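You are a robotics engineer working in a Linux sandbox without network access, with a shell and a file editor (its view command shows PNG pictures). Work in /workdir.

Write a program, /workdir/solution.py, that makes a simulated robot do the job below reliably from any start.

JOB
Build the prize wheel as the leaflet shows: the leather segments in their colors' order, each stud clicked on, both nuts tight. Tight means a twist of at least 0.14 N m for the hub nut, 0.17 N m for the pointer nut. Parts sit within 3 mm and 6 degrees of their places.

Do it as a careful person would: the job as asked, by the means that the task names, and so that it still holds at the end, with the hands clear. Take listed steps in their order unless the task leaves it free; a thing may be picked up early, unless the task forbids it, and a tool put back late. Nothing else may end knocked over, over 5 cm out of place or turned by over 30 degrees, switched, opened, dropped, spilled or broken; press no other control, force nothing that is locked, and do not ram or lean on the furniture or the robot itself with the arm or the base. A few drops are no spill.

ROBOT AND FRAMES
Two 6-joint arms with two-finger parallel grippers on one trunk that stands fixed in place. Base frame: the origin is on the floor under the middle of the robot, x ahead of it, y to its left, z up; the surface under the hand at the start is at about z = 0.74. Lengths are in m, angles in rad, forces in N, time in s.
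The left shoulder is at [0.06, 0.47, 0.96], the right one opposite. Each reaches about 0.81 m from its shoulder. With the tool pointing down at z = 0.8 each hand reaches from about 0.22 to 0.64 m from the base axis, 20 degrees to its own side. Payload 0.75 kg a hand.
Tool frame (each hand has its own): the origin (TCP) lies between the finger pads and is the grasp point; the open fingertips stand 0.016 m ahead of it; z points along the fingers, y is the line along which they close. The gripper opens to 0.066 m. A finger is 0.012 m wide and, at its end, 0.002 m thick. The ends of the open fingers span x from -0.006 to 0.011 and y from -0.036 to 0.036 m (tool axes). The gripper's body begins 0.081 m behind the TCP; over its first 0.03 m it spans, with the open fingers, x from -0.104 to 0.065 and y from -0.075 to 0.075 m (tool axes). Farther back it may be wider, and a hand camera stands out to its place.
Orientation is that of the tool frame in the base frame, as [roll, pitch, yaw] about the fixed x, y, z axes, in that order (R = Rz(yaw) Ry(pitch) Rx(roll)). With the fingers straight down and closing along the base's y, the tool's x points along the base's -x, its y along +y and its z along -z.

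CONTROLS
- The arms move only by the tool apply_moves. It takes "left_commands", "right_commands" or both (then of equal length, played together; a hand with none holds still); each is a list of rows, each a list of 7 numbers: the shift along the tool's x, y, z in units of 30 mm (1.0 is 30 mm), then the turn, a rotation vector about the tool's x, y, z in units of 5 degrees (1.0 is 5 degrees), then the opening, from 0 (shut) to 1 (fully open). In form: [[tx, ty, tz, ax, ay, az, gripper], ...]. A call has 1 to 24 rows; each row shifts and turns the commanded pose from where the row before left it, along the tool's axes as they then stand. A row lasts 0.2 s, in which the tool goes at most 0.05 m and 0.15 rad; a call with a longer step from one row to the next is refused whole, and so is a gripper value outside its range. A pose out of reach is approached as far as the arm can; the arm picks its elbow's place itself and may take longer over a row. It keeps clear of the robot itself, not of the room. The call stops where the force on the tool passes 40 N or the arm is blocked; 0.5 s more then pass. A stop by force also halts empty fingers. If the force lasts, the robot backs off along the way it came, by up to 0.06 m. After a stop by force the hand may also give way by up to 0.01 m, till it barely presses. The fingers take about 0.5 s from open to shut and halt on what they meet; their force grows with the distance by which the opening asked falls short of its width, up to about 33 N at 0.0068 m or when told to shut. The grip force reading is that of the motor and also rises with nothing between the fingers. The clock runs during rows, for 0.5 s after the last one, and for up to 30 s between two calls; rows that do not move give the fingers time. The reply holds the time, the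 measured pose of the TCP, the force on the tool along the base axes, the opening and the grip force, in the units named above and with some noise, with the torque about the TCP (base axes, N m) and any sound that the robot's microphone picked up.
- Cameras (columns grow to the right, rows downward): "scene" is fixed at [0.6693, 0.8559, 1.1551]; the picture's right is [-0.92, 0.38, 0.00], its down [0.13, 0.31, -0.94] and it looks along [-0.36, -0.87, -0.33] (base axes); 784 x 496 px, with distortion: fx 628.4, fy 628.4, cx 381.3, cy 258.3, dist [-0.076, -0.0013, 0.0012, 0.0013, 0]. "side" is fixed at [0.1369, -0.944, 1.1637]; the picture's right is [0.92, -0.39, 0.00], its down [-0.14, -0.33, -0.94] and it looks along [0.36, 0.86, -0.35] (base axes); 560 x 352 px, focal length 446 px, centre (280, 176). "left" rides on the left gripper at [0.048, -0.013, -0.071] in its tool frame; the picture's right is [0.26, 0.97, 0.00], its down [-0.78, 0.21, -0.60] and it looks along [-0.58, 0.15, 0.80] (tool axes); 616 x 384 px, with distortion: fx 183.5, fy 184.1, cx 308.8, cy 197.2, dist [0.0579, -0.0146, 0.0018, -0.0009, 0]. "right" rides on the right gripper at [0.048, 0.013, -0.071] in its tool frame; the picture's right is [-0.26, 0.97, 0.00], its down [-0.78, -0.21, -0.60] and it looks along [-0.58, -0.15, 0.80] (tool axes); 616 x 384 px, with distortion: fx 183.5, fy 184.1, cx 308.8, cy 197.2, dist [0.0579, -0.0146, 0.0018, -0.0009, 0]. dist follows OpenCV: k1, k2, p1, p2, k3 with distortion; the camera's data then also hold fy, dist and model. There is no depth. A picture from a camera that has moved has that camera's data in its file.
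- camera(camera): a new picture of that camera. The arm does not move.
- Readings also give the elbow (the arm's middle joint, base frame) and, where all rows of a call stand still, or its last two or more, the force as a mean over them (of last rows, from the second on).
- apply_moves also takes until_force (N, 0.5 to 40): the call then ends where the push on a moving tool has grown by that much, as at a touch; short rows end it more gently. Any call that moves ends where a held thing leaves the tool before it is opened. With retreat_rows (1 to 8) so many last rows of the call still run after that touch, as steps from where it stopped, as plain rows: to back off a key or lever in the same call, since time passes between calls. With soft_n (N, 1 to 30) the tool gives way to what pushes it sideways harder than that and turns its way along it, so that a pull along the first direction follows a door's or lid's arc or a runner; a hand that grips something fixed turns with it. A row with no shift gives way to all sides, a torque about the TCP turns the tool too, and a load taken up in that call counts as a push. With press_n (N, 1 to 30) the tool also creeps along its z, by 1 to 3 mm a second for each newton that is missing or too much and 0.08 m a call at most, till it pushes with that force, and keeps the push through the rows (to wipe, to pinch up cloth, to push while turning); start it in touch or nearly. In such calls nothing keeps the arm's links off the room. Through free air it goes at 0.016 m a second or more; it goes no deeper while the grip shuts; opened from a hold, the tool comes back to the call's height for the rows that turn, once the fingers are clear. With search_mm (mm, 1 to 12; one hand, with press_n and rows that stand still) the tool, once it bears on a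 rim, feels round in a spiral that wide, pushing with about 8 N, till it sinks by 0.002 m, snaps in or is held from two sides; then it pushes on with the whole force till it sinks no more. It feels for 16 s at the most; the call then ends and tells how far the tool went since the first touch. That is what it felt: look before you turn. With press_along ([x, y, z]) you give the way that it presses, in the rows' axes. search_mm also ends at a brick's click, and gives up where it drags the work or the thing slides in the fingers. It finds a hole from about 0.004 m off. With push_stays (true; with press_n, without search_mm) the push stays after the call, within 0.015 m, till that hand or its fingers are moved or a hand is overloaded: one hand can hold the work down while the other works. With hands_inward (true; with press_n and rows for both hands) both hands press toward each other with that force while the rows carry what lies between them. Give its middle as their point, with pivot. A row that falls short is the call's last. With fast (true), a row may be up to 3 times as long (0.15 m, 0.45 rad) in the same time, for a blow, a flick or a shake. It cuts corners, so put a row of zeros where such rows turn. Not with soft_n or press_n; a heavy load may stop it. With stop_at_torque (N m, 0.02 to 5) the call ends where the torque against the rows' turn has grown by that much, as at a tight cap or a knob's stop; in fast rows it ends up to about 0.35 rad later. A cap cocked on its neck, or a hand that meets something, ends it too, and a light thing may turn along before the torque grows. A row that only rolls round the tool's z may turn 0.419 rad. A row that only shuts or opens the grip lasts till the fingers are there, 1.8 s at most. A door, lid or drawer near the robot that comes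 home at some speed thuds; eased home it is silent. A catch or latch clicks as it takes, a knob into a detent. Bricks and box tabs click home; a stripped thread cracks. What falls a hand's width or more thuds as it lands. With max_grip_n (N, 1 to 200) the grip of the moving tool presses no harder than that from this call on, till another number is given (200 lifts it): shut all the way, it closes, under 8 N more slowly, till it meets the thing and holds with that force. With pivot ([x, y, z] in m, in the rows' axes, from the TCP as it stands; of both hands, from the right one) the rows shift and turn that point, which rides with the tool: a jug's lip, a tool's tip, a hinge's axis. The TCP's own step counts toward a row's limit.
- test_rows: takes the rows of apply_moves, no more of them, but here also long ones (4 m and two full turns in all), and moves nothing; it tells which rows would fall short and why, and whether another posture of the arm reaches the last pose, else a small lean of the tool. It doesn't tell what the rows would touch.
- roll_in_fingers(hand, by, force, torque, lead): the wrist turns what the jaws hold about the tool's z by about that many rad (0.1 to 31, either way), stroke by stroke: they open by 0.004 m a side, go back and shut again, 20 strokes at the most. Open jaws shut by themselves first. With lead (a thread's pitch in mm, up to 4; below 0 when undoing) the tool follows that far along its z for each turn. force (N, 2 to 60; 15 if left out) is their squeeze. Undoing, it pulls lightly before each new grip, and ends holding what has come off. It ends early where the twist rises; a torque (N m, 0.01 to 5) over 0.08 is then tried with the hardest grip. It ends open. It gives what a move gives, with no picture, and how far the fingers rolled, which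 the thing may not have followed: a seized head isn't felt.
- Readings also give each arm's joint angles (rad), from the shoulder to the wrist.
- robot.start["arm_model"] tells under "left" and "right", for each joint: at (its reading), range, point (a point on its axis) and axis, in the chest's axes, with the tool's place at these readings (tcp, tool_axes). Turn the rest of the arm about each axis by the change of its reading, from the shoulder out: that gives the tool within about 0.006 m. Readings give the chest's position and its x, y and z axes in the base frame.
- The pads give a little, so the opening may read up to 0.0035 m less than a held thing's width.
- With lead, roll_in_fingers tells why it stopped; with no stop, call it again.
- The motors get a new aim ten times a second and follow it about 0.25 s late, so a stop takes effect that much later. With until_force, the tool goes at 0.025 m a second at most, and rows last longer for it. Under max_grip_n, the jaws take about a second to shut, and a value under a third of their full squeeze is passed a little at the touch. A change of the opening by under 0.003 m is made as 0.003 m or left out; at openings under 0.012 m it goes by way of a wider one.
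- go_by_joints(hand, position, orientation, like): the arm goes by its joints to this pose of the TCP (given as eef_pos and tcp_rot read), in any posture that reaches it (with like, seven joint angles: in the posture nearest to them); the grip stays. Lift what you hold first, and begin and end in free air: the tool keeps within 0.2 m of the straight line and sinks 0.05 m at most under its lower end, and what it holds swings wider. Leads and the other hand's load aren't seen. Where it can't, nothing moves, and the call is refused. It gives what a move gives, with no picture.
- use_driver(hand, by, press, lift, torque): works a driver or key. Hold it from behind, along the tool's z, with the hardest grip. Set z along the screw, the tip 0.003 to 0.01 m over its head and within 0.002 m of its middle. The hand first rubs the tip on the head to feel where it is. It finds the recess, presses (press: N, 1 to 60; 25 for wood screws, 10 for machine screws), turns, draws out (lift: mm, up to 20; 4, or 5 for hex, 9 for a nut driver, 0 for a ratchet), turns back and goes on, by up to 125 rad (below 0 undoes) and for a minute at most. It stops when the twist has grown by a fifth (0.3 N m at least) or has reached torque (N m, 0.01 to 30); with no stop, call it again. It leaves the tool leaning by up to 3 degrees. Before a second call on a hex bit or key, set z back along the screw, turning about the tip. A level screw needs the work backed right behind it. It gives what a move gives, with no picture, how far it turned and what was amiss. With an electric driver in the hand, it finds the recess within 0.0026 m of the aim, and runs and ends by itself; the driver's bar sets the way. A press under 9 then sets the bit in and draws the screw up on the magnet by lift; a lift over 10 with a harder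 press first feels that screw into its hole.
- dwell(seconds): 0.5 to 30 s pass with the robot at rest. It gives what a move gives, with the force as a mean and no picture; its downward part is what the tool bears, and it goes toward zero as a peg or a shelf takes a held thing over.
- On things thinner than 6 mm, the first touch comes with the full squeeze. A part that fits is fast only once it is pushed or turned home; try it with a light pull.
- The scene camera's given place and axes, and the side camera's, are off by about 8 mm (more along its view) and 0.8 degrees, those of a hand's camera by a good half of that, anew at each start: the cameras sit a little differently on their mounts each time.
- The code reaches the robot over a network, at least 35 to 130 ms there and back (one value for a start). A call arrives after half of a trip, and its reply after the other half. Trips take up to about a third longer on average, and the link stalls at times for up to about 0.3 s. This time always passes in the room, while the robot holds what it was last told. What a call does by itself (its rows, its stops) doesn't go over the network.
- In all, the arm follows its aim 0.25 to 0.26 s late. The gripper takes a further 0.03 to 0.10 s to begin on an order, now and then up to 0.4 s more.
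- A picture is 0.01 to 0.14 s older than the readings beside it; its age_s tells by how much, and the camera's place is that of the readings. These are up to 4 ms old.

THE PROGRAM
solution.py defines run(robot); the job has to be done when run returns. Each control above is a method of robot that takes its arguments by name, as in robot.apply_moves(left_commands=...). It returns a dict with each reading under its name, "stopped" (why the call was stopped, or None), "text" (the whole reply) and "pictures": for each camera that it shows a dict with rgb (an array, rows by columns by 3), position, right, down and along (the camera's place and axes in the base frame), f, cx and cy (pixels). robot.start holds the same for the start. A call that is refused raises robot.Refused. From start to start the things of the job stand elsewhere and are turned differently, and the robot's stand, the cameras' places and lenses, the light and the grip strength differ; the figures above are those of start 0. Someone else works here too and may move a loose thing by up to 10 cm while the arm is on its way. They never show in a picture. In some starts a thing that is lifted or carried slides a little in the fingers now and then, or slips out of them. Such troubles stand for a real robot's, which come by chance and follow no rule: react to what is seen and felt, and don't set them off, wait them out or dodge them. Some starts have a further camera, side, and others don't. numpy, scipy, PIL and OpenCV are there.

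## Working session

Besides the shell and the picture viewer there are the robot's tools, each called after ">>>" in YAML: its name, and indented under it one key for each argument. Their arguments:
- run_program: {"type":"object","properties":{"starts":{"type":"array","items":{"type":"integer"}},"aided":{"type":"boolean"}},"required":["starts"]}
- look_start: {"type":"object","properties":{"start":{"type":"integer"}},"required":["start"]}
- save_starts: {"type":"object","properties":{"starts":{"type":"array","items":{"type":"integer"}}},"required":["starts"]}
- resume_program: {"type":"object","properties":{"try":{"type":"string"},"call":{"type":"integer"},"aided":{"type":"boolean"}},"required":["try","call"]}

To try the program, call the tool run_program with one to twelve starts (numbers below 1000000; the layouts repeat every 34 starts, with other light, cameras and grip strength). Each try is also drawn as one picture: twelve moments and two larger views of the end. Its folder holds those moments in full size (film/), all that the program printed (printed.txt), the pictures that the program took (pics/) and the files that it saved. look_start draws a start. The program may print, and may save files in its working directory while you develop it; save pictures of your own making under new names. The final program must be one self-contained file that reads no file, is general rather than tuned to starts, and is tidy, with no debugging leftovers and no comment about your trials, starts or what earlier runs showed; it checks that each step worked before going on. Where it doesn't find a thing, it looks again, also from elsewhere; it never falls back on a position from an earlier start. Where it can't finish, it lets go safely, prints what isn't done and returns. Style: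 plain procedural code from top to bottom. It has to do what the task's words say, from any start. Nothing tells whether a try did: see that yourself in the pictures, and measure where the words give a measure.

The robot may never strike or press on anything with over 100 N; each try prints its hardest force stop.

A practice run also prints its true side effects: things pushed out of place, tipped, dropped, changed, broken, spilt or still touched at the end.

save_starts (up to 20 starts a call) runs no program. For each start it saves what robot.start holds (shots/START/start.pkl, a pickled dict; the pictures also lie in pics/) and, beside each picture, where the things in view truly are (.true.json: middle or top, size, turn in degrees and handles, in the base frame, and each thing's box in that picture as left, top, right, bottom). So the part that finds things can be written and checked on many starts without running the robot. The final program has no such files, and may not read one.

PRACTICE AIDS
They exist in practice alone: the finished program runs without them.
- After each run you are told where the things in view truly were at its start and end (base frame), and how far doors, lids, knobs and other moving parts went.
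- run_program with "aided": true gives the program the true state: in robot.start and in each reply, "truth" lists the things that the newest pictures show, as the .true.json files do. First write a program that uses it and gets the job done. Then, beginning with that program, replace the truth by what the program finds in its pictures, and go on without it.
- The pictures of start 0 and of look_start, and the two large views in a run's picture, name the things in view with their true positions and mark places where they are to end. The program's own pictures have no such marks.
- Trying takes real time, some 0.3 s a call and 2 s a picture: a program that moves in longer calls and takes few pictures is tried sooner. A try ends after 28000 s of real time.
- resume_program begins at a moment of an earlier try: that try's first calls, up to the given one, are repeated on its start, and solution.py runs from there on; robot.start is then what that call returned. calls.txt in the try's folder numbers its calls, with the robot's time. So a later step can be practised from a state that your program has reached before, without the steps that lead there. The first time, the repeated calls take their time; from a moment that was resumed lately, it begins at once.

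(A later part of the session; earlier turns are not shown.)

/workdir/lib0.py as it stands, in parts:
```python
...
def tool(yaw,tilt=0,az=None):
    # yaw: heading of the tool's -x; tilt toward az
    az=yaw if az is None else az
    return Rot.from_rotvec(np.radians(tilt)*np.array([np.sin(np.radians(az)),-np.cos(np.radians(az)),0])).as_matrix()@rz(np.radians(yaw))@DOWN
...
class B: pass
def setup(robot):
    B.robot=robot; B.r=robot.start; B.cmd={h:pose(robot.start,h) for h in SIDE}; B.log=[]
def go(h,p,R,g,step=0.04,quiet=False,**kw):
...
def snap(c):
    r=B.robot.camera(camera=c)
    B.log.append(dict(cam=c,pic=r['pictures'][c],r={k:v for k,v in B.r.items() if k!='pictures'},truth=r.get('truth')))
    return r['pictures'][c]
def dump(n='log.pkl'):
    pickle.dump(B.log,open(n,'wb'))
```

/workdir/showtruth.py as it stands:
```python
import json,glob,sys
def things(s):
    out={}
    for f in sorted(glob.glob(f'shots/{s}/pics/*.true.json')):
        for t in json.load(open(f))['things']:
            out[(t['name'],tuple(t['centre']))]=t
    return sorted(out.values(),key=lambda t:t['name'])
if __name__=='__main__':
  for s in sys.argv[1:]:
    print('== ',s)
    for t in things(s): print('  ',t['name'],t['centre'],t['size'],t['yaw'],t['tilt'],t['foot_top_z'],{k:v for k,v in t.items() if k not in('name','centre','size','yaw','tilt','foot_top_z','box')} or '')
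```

```bash
cd /workdir; python3 -c "
import cv2,numpy as np,pickle
L=pickle.load(open('runs/004_start0/log.pkl','rb'))
ims=[cv2.resize(l['pic']['rgb'][:250,::,::-1][::-1,::-1],None,fx=1.5,fy=1.5,interpolation=cv2.INTER_CUBIC) for l in L[:7]]
ims=[ims[i] for i in (1,2,3,4,5,6)]
cv2.imwrite('v/a.png',np.vstack([np.hstack(ims[i:i+2]) for i in (0,2,4)]))
"
```

```text
(no output)
```

View /workdir/v/a.png

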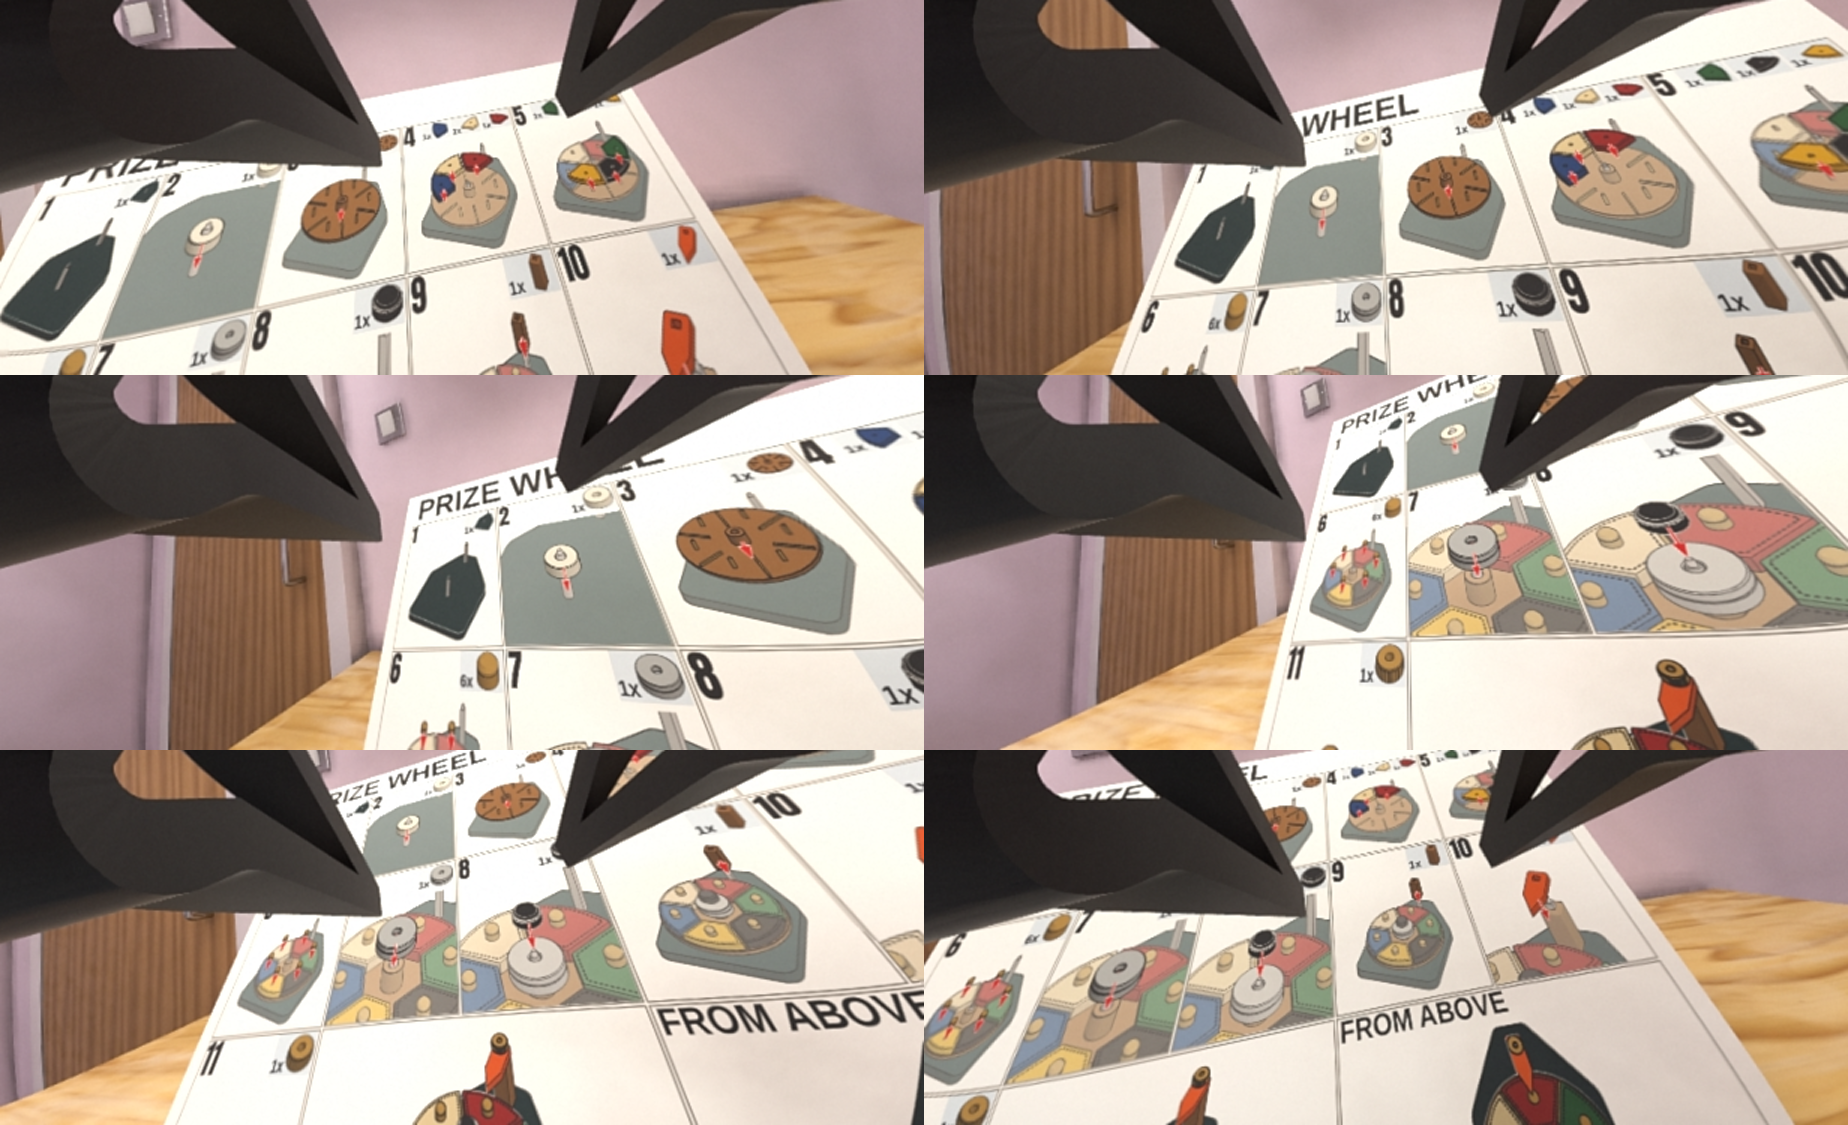

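```bash
cd /workdir; cat > camutil.py <<'E'
import numpy as np,cv2
def project(pic,P):
    P=np.asarray(P,float); d=P-pic['position']
    z=d@pic['along']; x=d@pic['right']/z; y=d@pic['down']/z
    k=pic.get('dist',np.zeros(5)); r2=x*x+y*y
    f=1+k[0]*r2+k[1]*r2*r2+k[4]*r2**3
    xd=x*f+2*k[2]*x*y+k[3]*(r2+2*x*x); yd=y*f+k[2]*(r2+2*y*y)+2*k[3]*x*y
    return np.stack([pic['f']*xd+pic['cx'],pic.get('fy',pic['f'])*yd+pic['cy']],-1)
def warp(pic,O,U,V,w,h):
    u,v=np.meshgrid(np.arange(w),np.arange(h))
    P=np.array(O)+u[...,None]*np.array(U)+v[...,None]*np.array(V)
    m=project(pic,P).astype(np.float32)
    return cv2.remap(pic['rgb'],m[...,0],m[...,1],cv2.INTER_CUBIC)
def grid(ims,n):
    h=max(i.shape[0] for i in ims);w=max(i.shape[1] for i in ims)
    ims=[np.pad(i,((0,h-i.shape[0]),(0,w-i.shape[1]),(0,0))) for i in ims]
    while len(ims)%n: ims.append(np.zeros_like(ims[0]))
    return np.vstack([np.hstack(ims[i:i+n]) for i in range(0,len(ims),n)])
def save(name,im): cv2.imwrite(name,np.ascontiguousarray(im[...,::-1]))
E
python3 - <<'E'
from camutil import *
from showtruth import things
import pickle
ims=[]
for s in range(34):
    d=pickle.load(open(f'shots/{s}/start.pkl','rb'))
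    c=[t for t in things(s) if 'plinth' in t['name']][0]['centre']
    best=None
    n=np.array([-0.8,0,0.6]);C=np.array([c[0]+0.28,c[1],0.85])
    for k,p in d['pictures'].items():
        v=p['position']-C;D=np.linalg.norm(v)
        uv=project(p,C)
        if not(0<uv[0]<p['rgb'].shape[1] and 0<uv[1]<p['rgb'].shape[0]) or k in('left','right'): continue
        sc=(v@n/D)*(p['f']/D)**2
        if best is None or sc>best[0]: best=(sc,k)
    if best is None: continue
    p=d['pictures'][best[1]]
    im=warp(p,C+[0.6*0.17,0.24,0.8*0.17],[0,-0.0016,0],[-0.6*0.0016,0,-0.8*0.0016],300,210).copy()
    cv2.putText(im,str(s),(2,20),0,0.7,(255,0,0),2)
    ims.append(im)
save('v/a.png',grid(ims,6))
E
```

```text
(no output)
```

View /workdir/v/a.png

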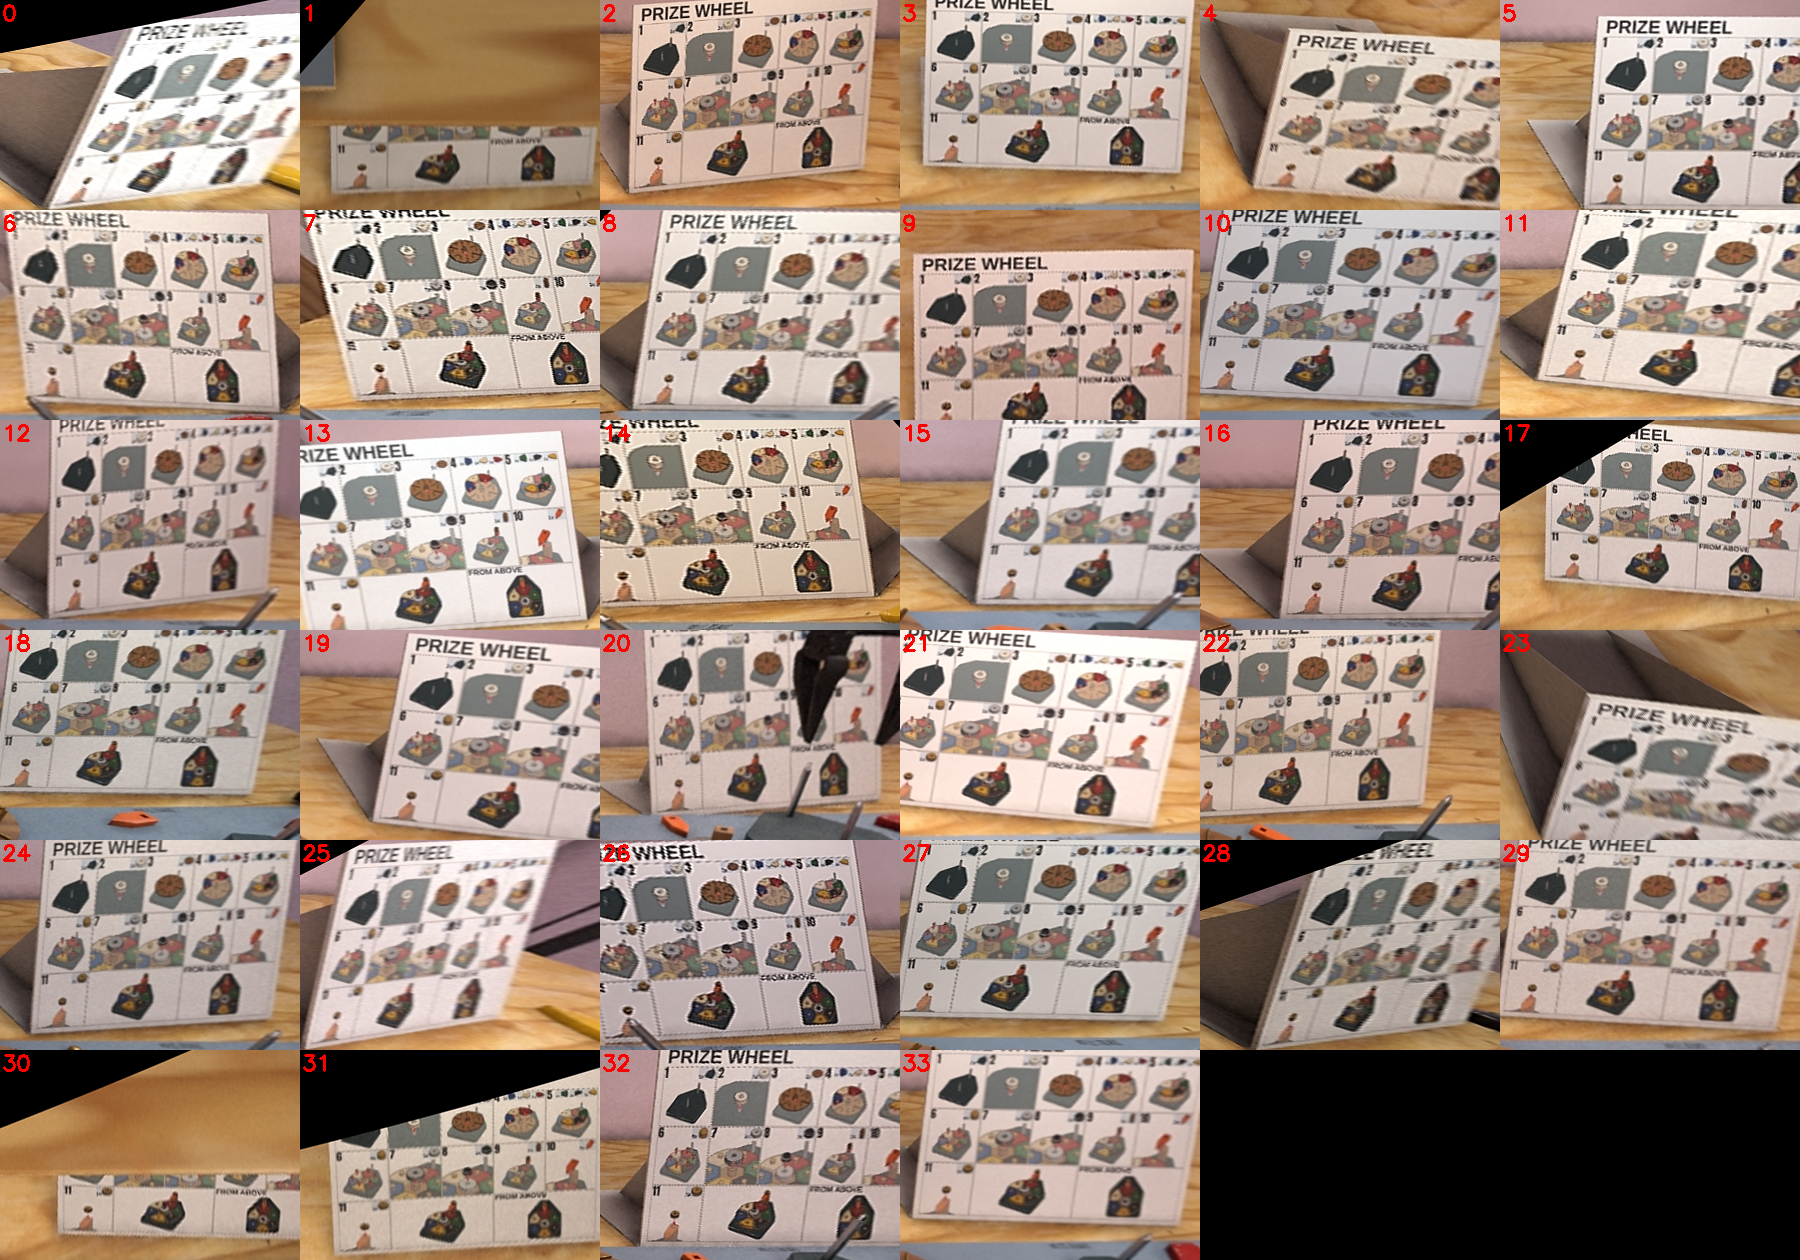

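```bash
cd /workdir; cat > exp.py <<'E'
def run(robot):
    setup(robot)
    go('right',[0.3,-0.35,1.0],tool(20),1)
    for p,yaw,t in (([0.40,0.25,0.95],-20,0),([0.40,0.24,0.82],-20,0),([0.42,0.30,0.80],-20,0),([0.44,0.17,0.84],-30,0),([0.44,0.17,0.90],-30,0),([0.5,0.09,0.88],-40,10),([0.6,0.09,0.83],-35,35),
          ([0.56,0.29,0.92],-20,10),([0.59,0.29,0.84],-20,5),([0.55,0.29,0.82],-20,40),([0.45,0.27,0.9],-20,0)):
        go('left',p,tool(yaw,t),1,quiet=True)
        snap('left')
    go('left',[0.3,0.35,1.0],tool(-20),0,quiet=True); snap('left')
    for p,yaw,t in (([0.42,-0.25,0.9],20,0),([0.50,-0.25,0.81],20,0),([0.42,-0.25,0.80],20,0),([0.42,-0.2,0.95],40,0),([0.46,-0.07,0.98],45,10),([0.45,-0.06,0.88],45,5),([0.44,-0.07,0.88],45,50),([0.57,-0.06,0.88],40,40),([0.57,-0.06,0.88],40,60),([0.5,-0.1,0.98],40,30)):
        go('right',p,tool(yaw,t),1,quiet=True)
        snap('right')
    for p,yaw,t in (([0.62,-0.12,0.9],25,45),([0.66,-0.14,0.86],25,50),([0.63,0.0,0.88],35,55)):
        go('right',p,tool(yaw,t),1,quiet=True)
        snap('right')
    dump()
    print([t['name'] for t in B.log[1]['truth']])
    print(B.log[1]['truth'][:2])
E
cat lib0.py exp.py > solution.py
```

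```text
(no output)
```

>>> run_program:
  starts: [0]
  aided: true

```text
start 0: the program ran to its end; ended at 40 s after 51 calls; force stops 0; side effects: none; picture: runs/005_start0/film.png
truly, at the start (base frame, m): wheel plinth middle [0.478, -0.06, 0.8], turned -90.0 degrees; nylon bush middle [0.402, 0.165, 0.76], turned -90.0 degrees; wheel disc middle [0.559, 0.294, 0.769], turned 171.0 degrees; red leather segment middle [0.574, -0.245, 0.759], turned 0.0 degrees; cream leather segment middle [0.336, -0.45, 0.759], turned 70.0 degrees; blue leather segment middle [0.481, -0.245, 0.759], turned 0.0 degrees; yellow leather segment middle [0.668, -0.36, 0.754], turned 134.0 degrees; black leather segment middle [0.512, -0.352, 0.759], turned 98.0 degrees; green leather segment middle [0.388, -0.245, 0.759], turned 0.0 degrees; hub cover middle [0.475, 0.087, 0.761], turned -57.0 degrees; pointer post middle [0.408, 0.098, 0.782], turned -90.0 degrees; pointer arrow middle [0.599, 0.089, 0.757], turned -118.0 degrees; dome stud middle [0.403, 0.353, 0.759], turned -83.0 degrees; dome stud middle [0.35, 0.279, 0.759], turned -90.0 degrees; dome stud middle [0.318, 0.329, 0.759], turned 81.0 degrees; dome stud middle [0.355, 0.215, 0.759], turned 77.0 degrees
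truly, at the end (base frame, m): wheel plinth middle [0.478, -0.06, 0.8], turned -90.0 degrees; nylon bush middle [0.402, 0.165, 0.76], turned -90.0 degrees; wheel disc middle [0.559, 0.294, 0.769], turned 171.0 degrees; red leather segment middle [0.574, -0.245, 0.759], turned 0.0 degrees; cream leather segment middle [0.336, -0.45, 0.759], turned 70.0 degrees; blue leather segment middle [0.481, -0.245, 0.759], turned 0.0 degrees; yellow leather segment middle [0.668, -0.36, 0.754], turned 134.0 degrees; black leather segment middle [0.512, -0.352, 0.759], turned 98.0 degrees; green leather segment middle [0.388, -0.245, 0.759], turned 0.0 degrees; hub cover middle [0.475, 0.087, 0.761], turned -57.0 degrees; pointer post middle [0.408, 0.098, 0.782], turned -90.0 degrees; pointer arrow middle [0.599, 0.089, 0.757], turned -118.0 degrees; dome stud middle [0.403, 0.353, 0.759], turned -83.0 degrees; dome stud middle [0.35, 0.279, 0.759], turned -90.0 degrees; dome stud middle [0.318, 0.329, 0.759], turned 81.0 degrees; dome stud middle [0.355, 0.215, 0.759], turned 77.0 degrees
right 1.8 err [ 0.2  1.7 -1.4] [ 0.6  0.3 -0.3] [6.6, 4.1, 2.2] 0.066 None
['wheel plinth', 'nylon bush', 'wheel disc', 'red leather segment', 'cream leather segment', 'blue leather segment', 'yellow leather segment', 'black leather segment', 'green leather segment', 'hub cover', 'pointer post', 'pointer arrow', 'dome stud', 'dome stud', 'dome stud', 'dome stud']
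[{'name': 'wheel plinth', 'centre': [0.478, -0.06, 0.8], 'size': [0.19, 0.245, 0.096], 'yaw': -90.0, 'tilt': 0, 'foot_top_z': [0.752, 0.848]}, {'name': 'nylon bush', 'centre': [0.402, 0.165, 0.76], 'size': [0.038, 0.038, 0.016], 'yaw': -90.0, 'tilt': 0, 'foot_top_z': [0.752, 0.768]}]
```

```bash
cd /workdir; python3 -c "
from camutil import *
import pickle
L=pickle.load(open('runs/005_start0/log.pkl','rb'))
up=lambda l,s=1.5:cv2.resize(l['pic']['rgb'][:260],None,fx=s,fy=s,interpolation=cv2.INTER_CUBIC)
save('v/a.png',grid([up(L[i]) for i in (0,1,2,3,5,6,7,9)],2))
save('v/b.png',grid([up(L[i]) for i in (12,13,16,17,18,19,20,21)],2))
save('v/c.png',grid([up(L[i])[::-1,::-1] for i in (22,23,24)]+[L[11]['pic']['rgb']],2))
"
```

```text
(no output)
```

View /workdir/v/a.png

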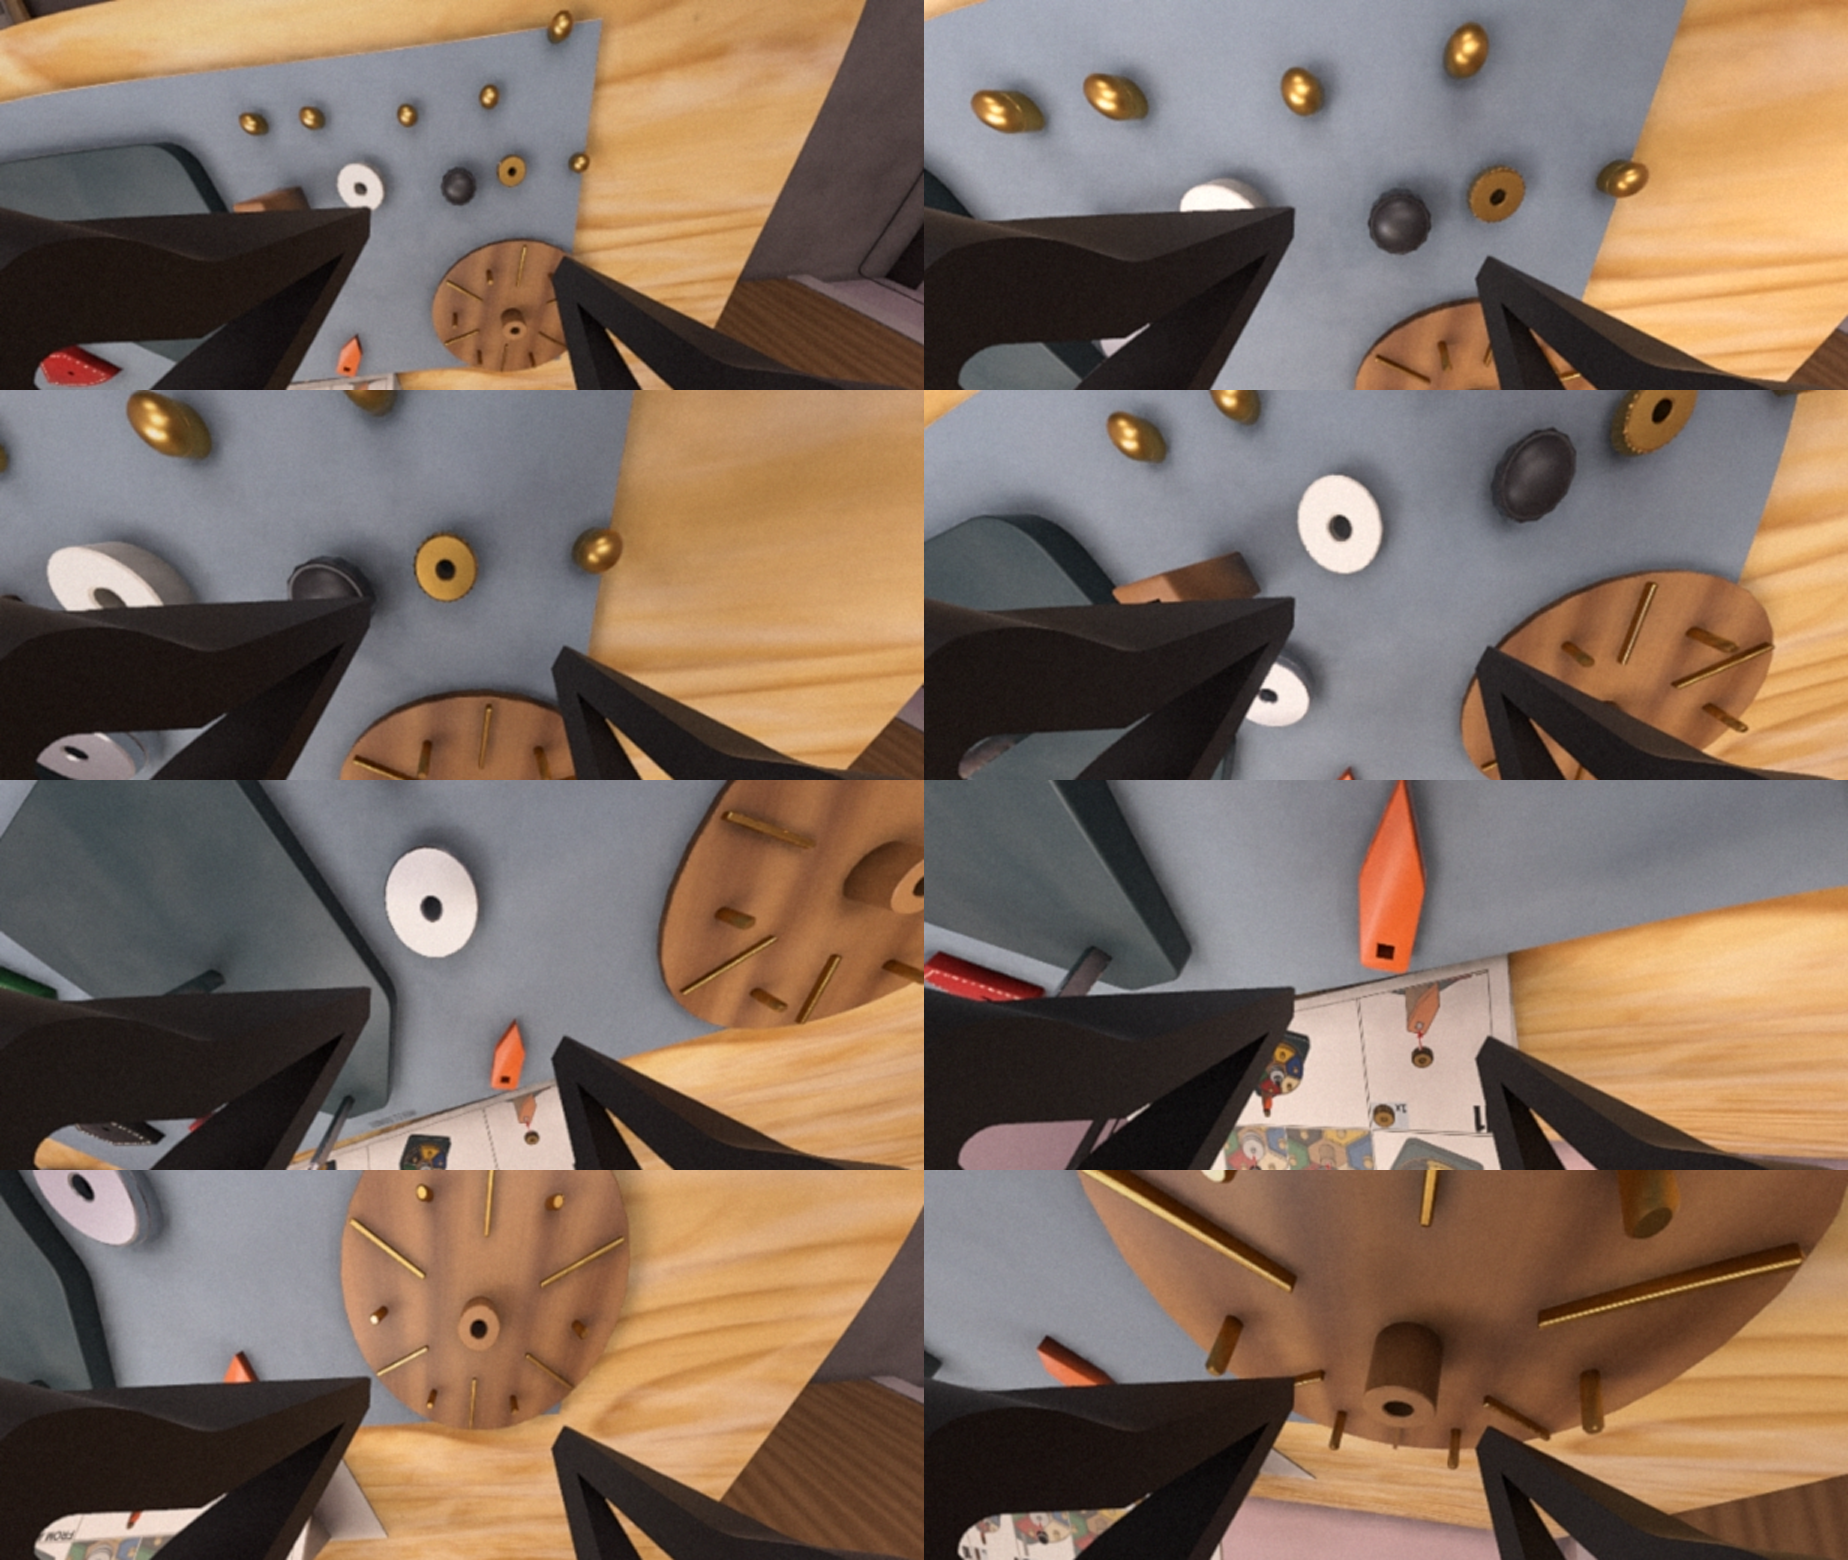

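View /workdir/v/b.png

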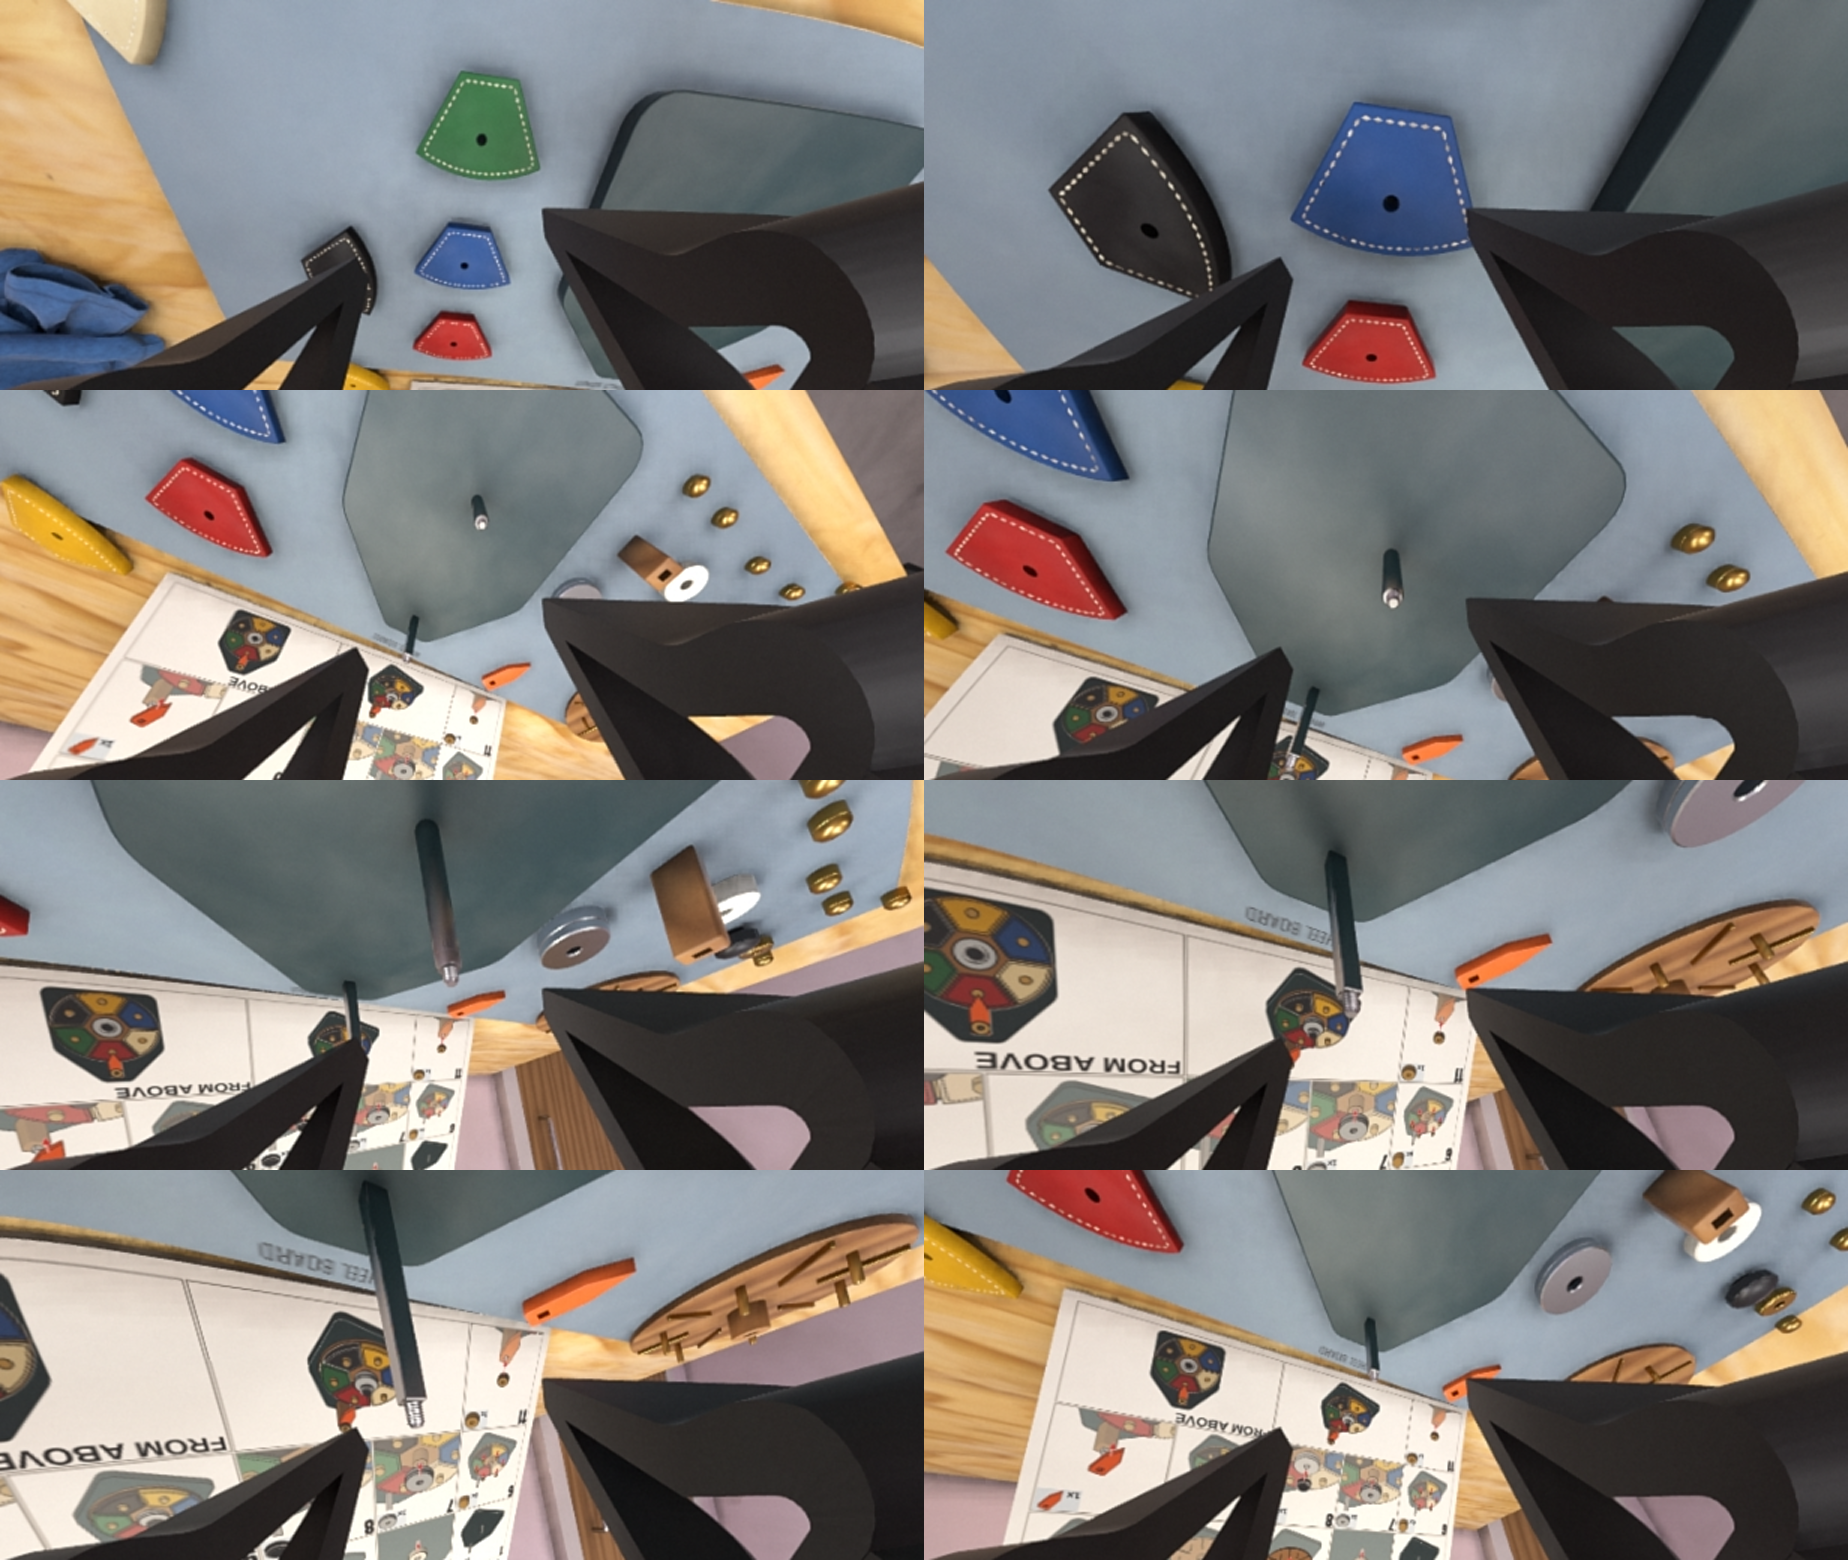

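View /workdir/v/c.png

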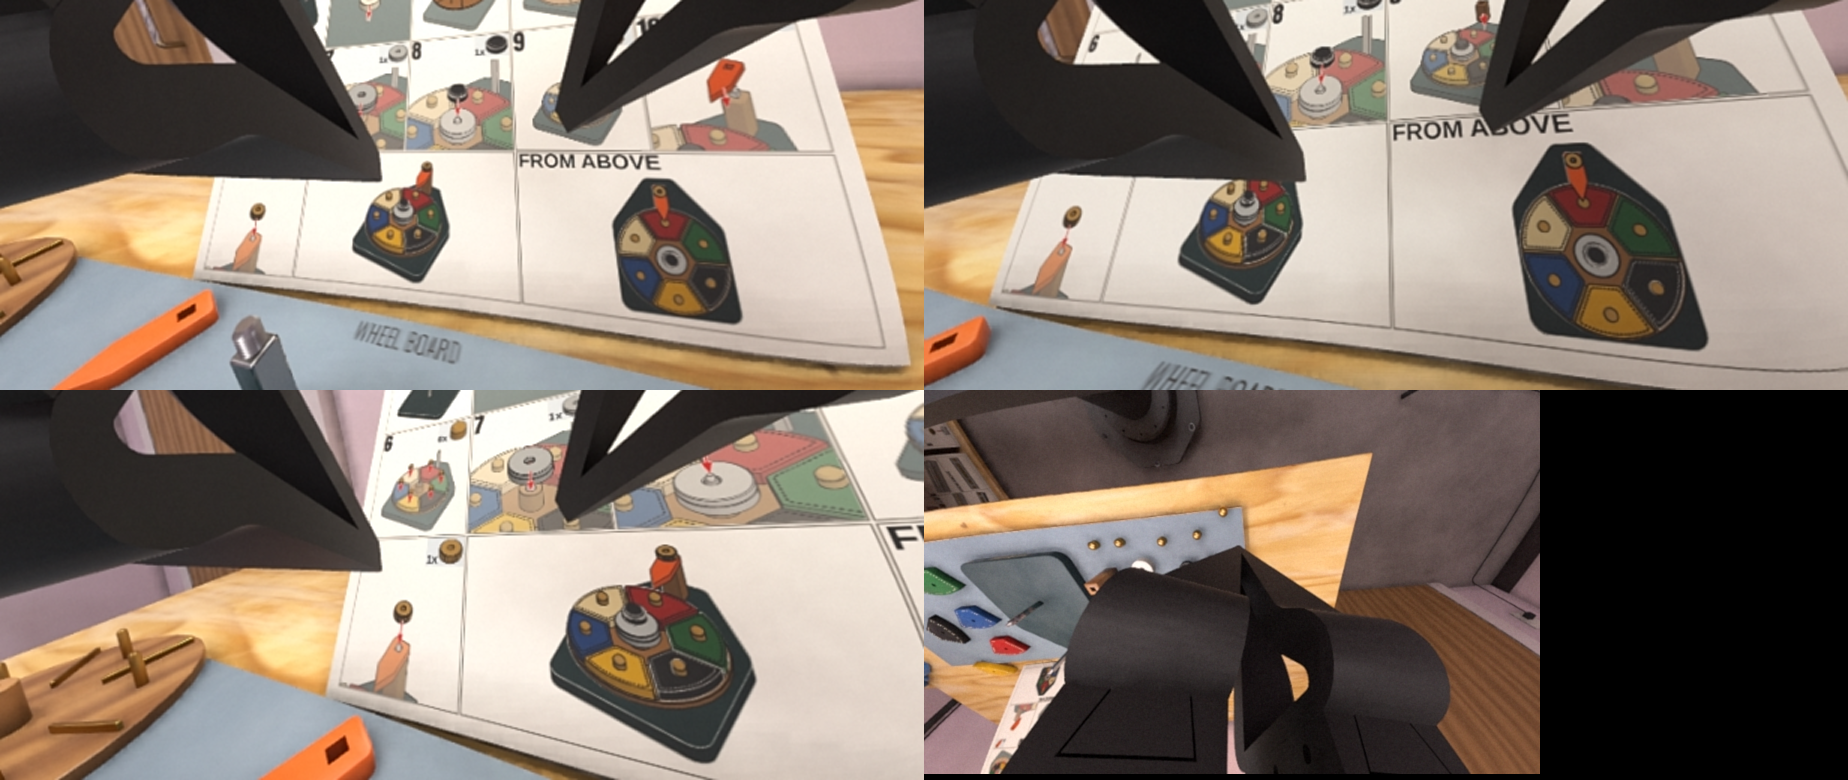

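```bash
cd /workdir; python3 - <<'E'
from camutil import *
from showtruth import things
import pickle
ims=[]
for s,name,z,half in ((8,'plinth',0.768,0.15),(17,'disc',0.76,0.15),(8,'blue',0.766,0.06)):
    d=pickle.load(open(f'shots/{s}/start.pkl','rb'))
    c=[t for t in things(s) if name in t['name']][0]['centre']
    k=2*half/600
    im=warp(d['pictures']['scene'],[c[0]+half,c[1]+half,z],[0,-k,0],[-k,0,0],600,600).copy()
    for i in range(0,600,100):
        cv2.line(im,(i,0),(i,599),(255,0,0),1);cv2.line(im,(0,i),(599,i),(255,0,0),1)
    ims.append(im)
save('v/a.png',grid(ims,3))
E
```

```text
(no output)
```

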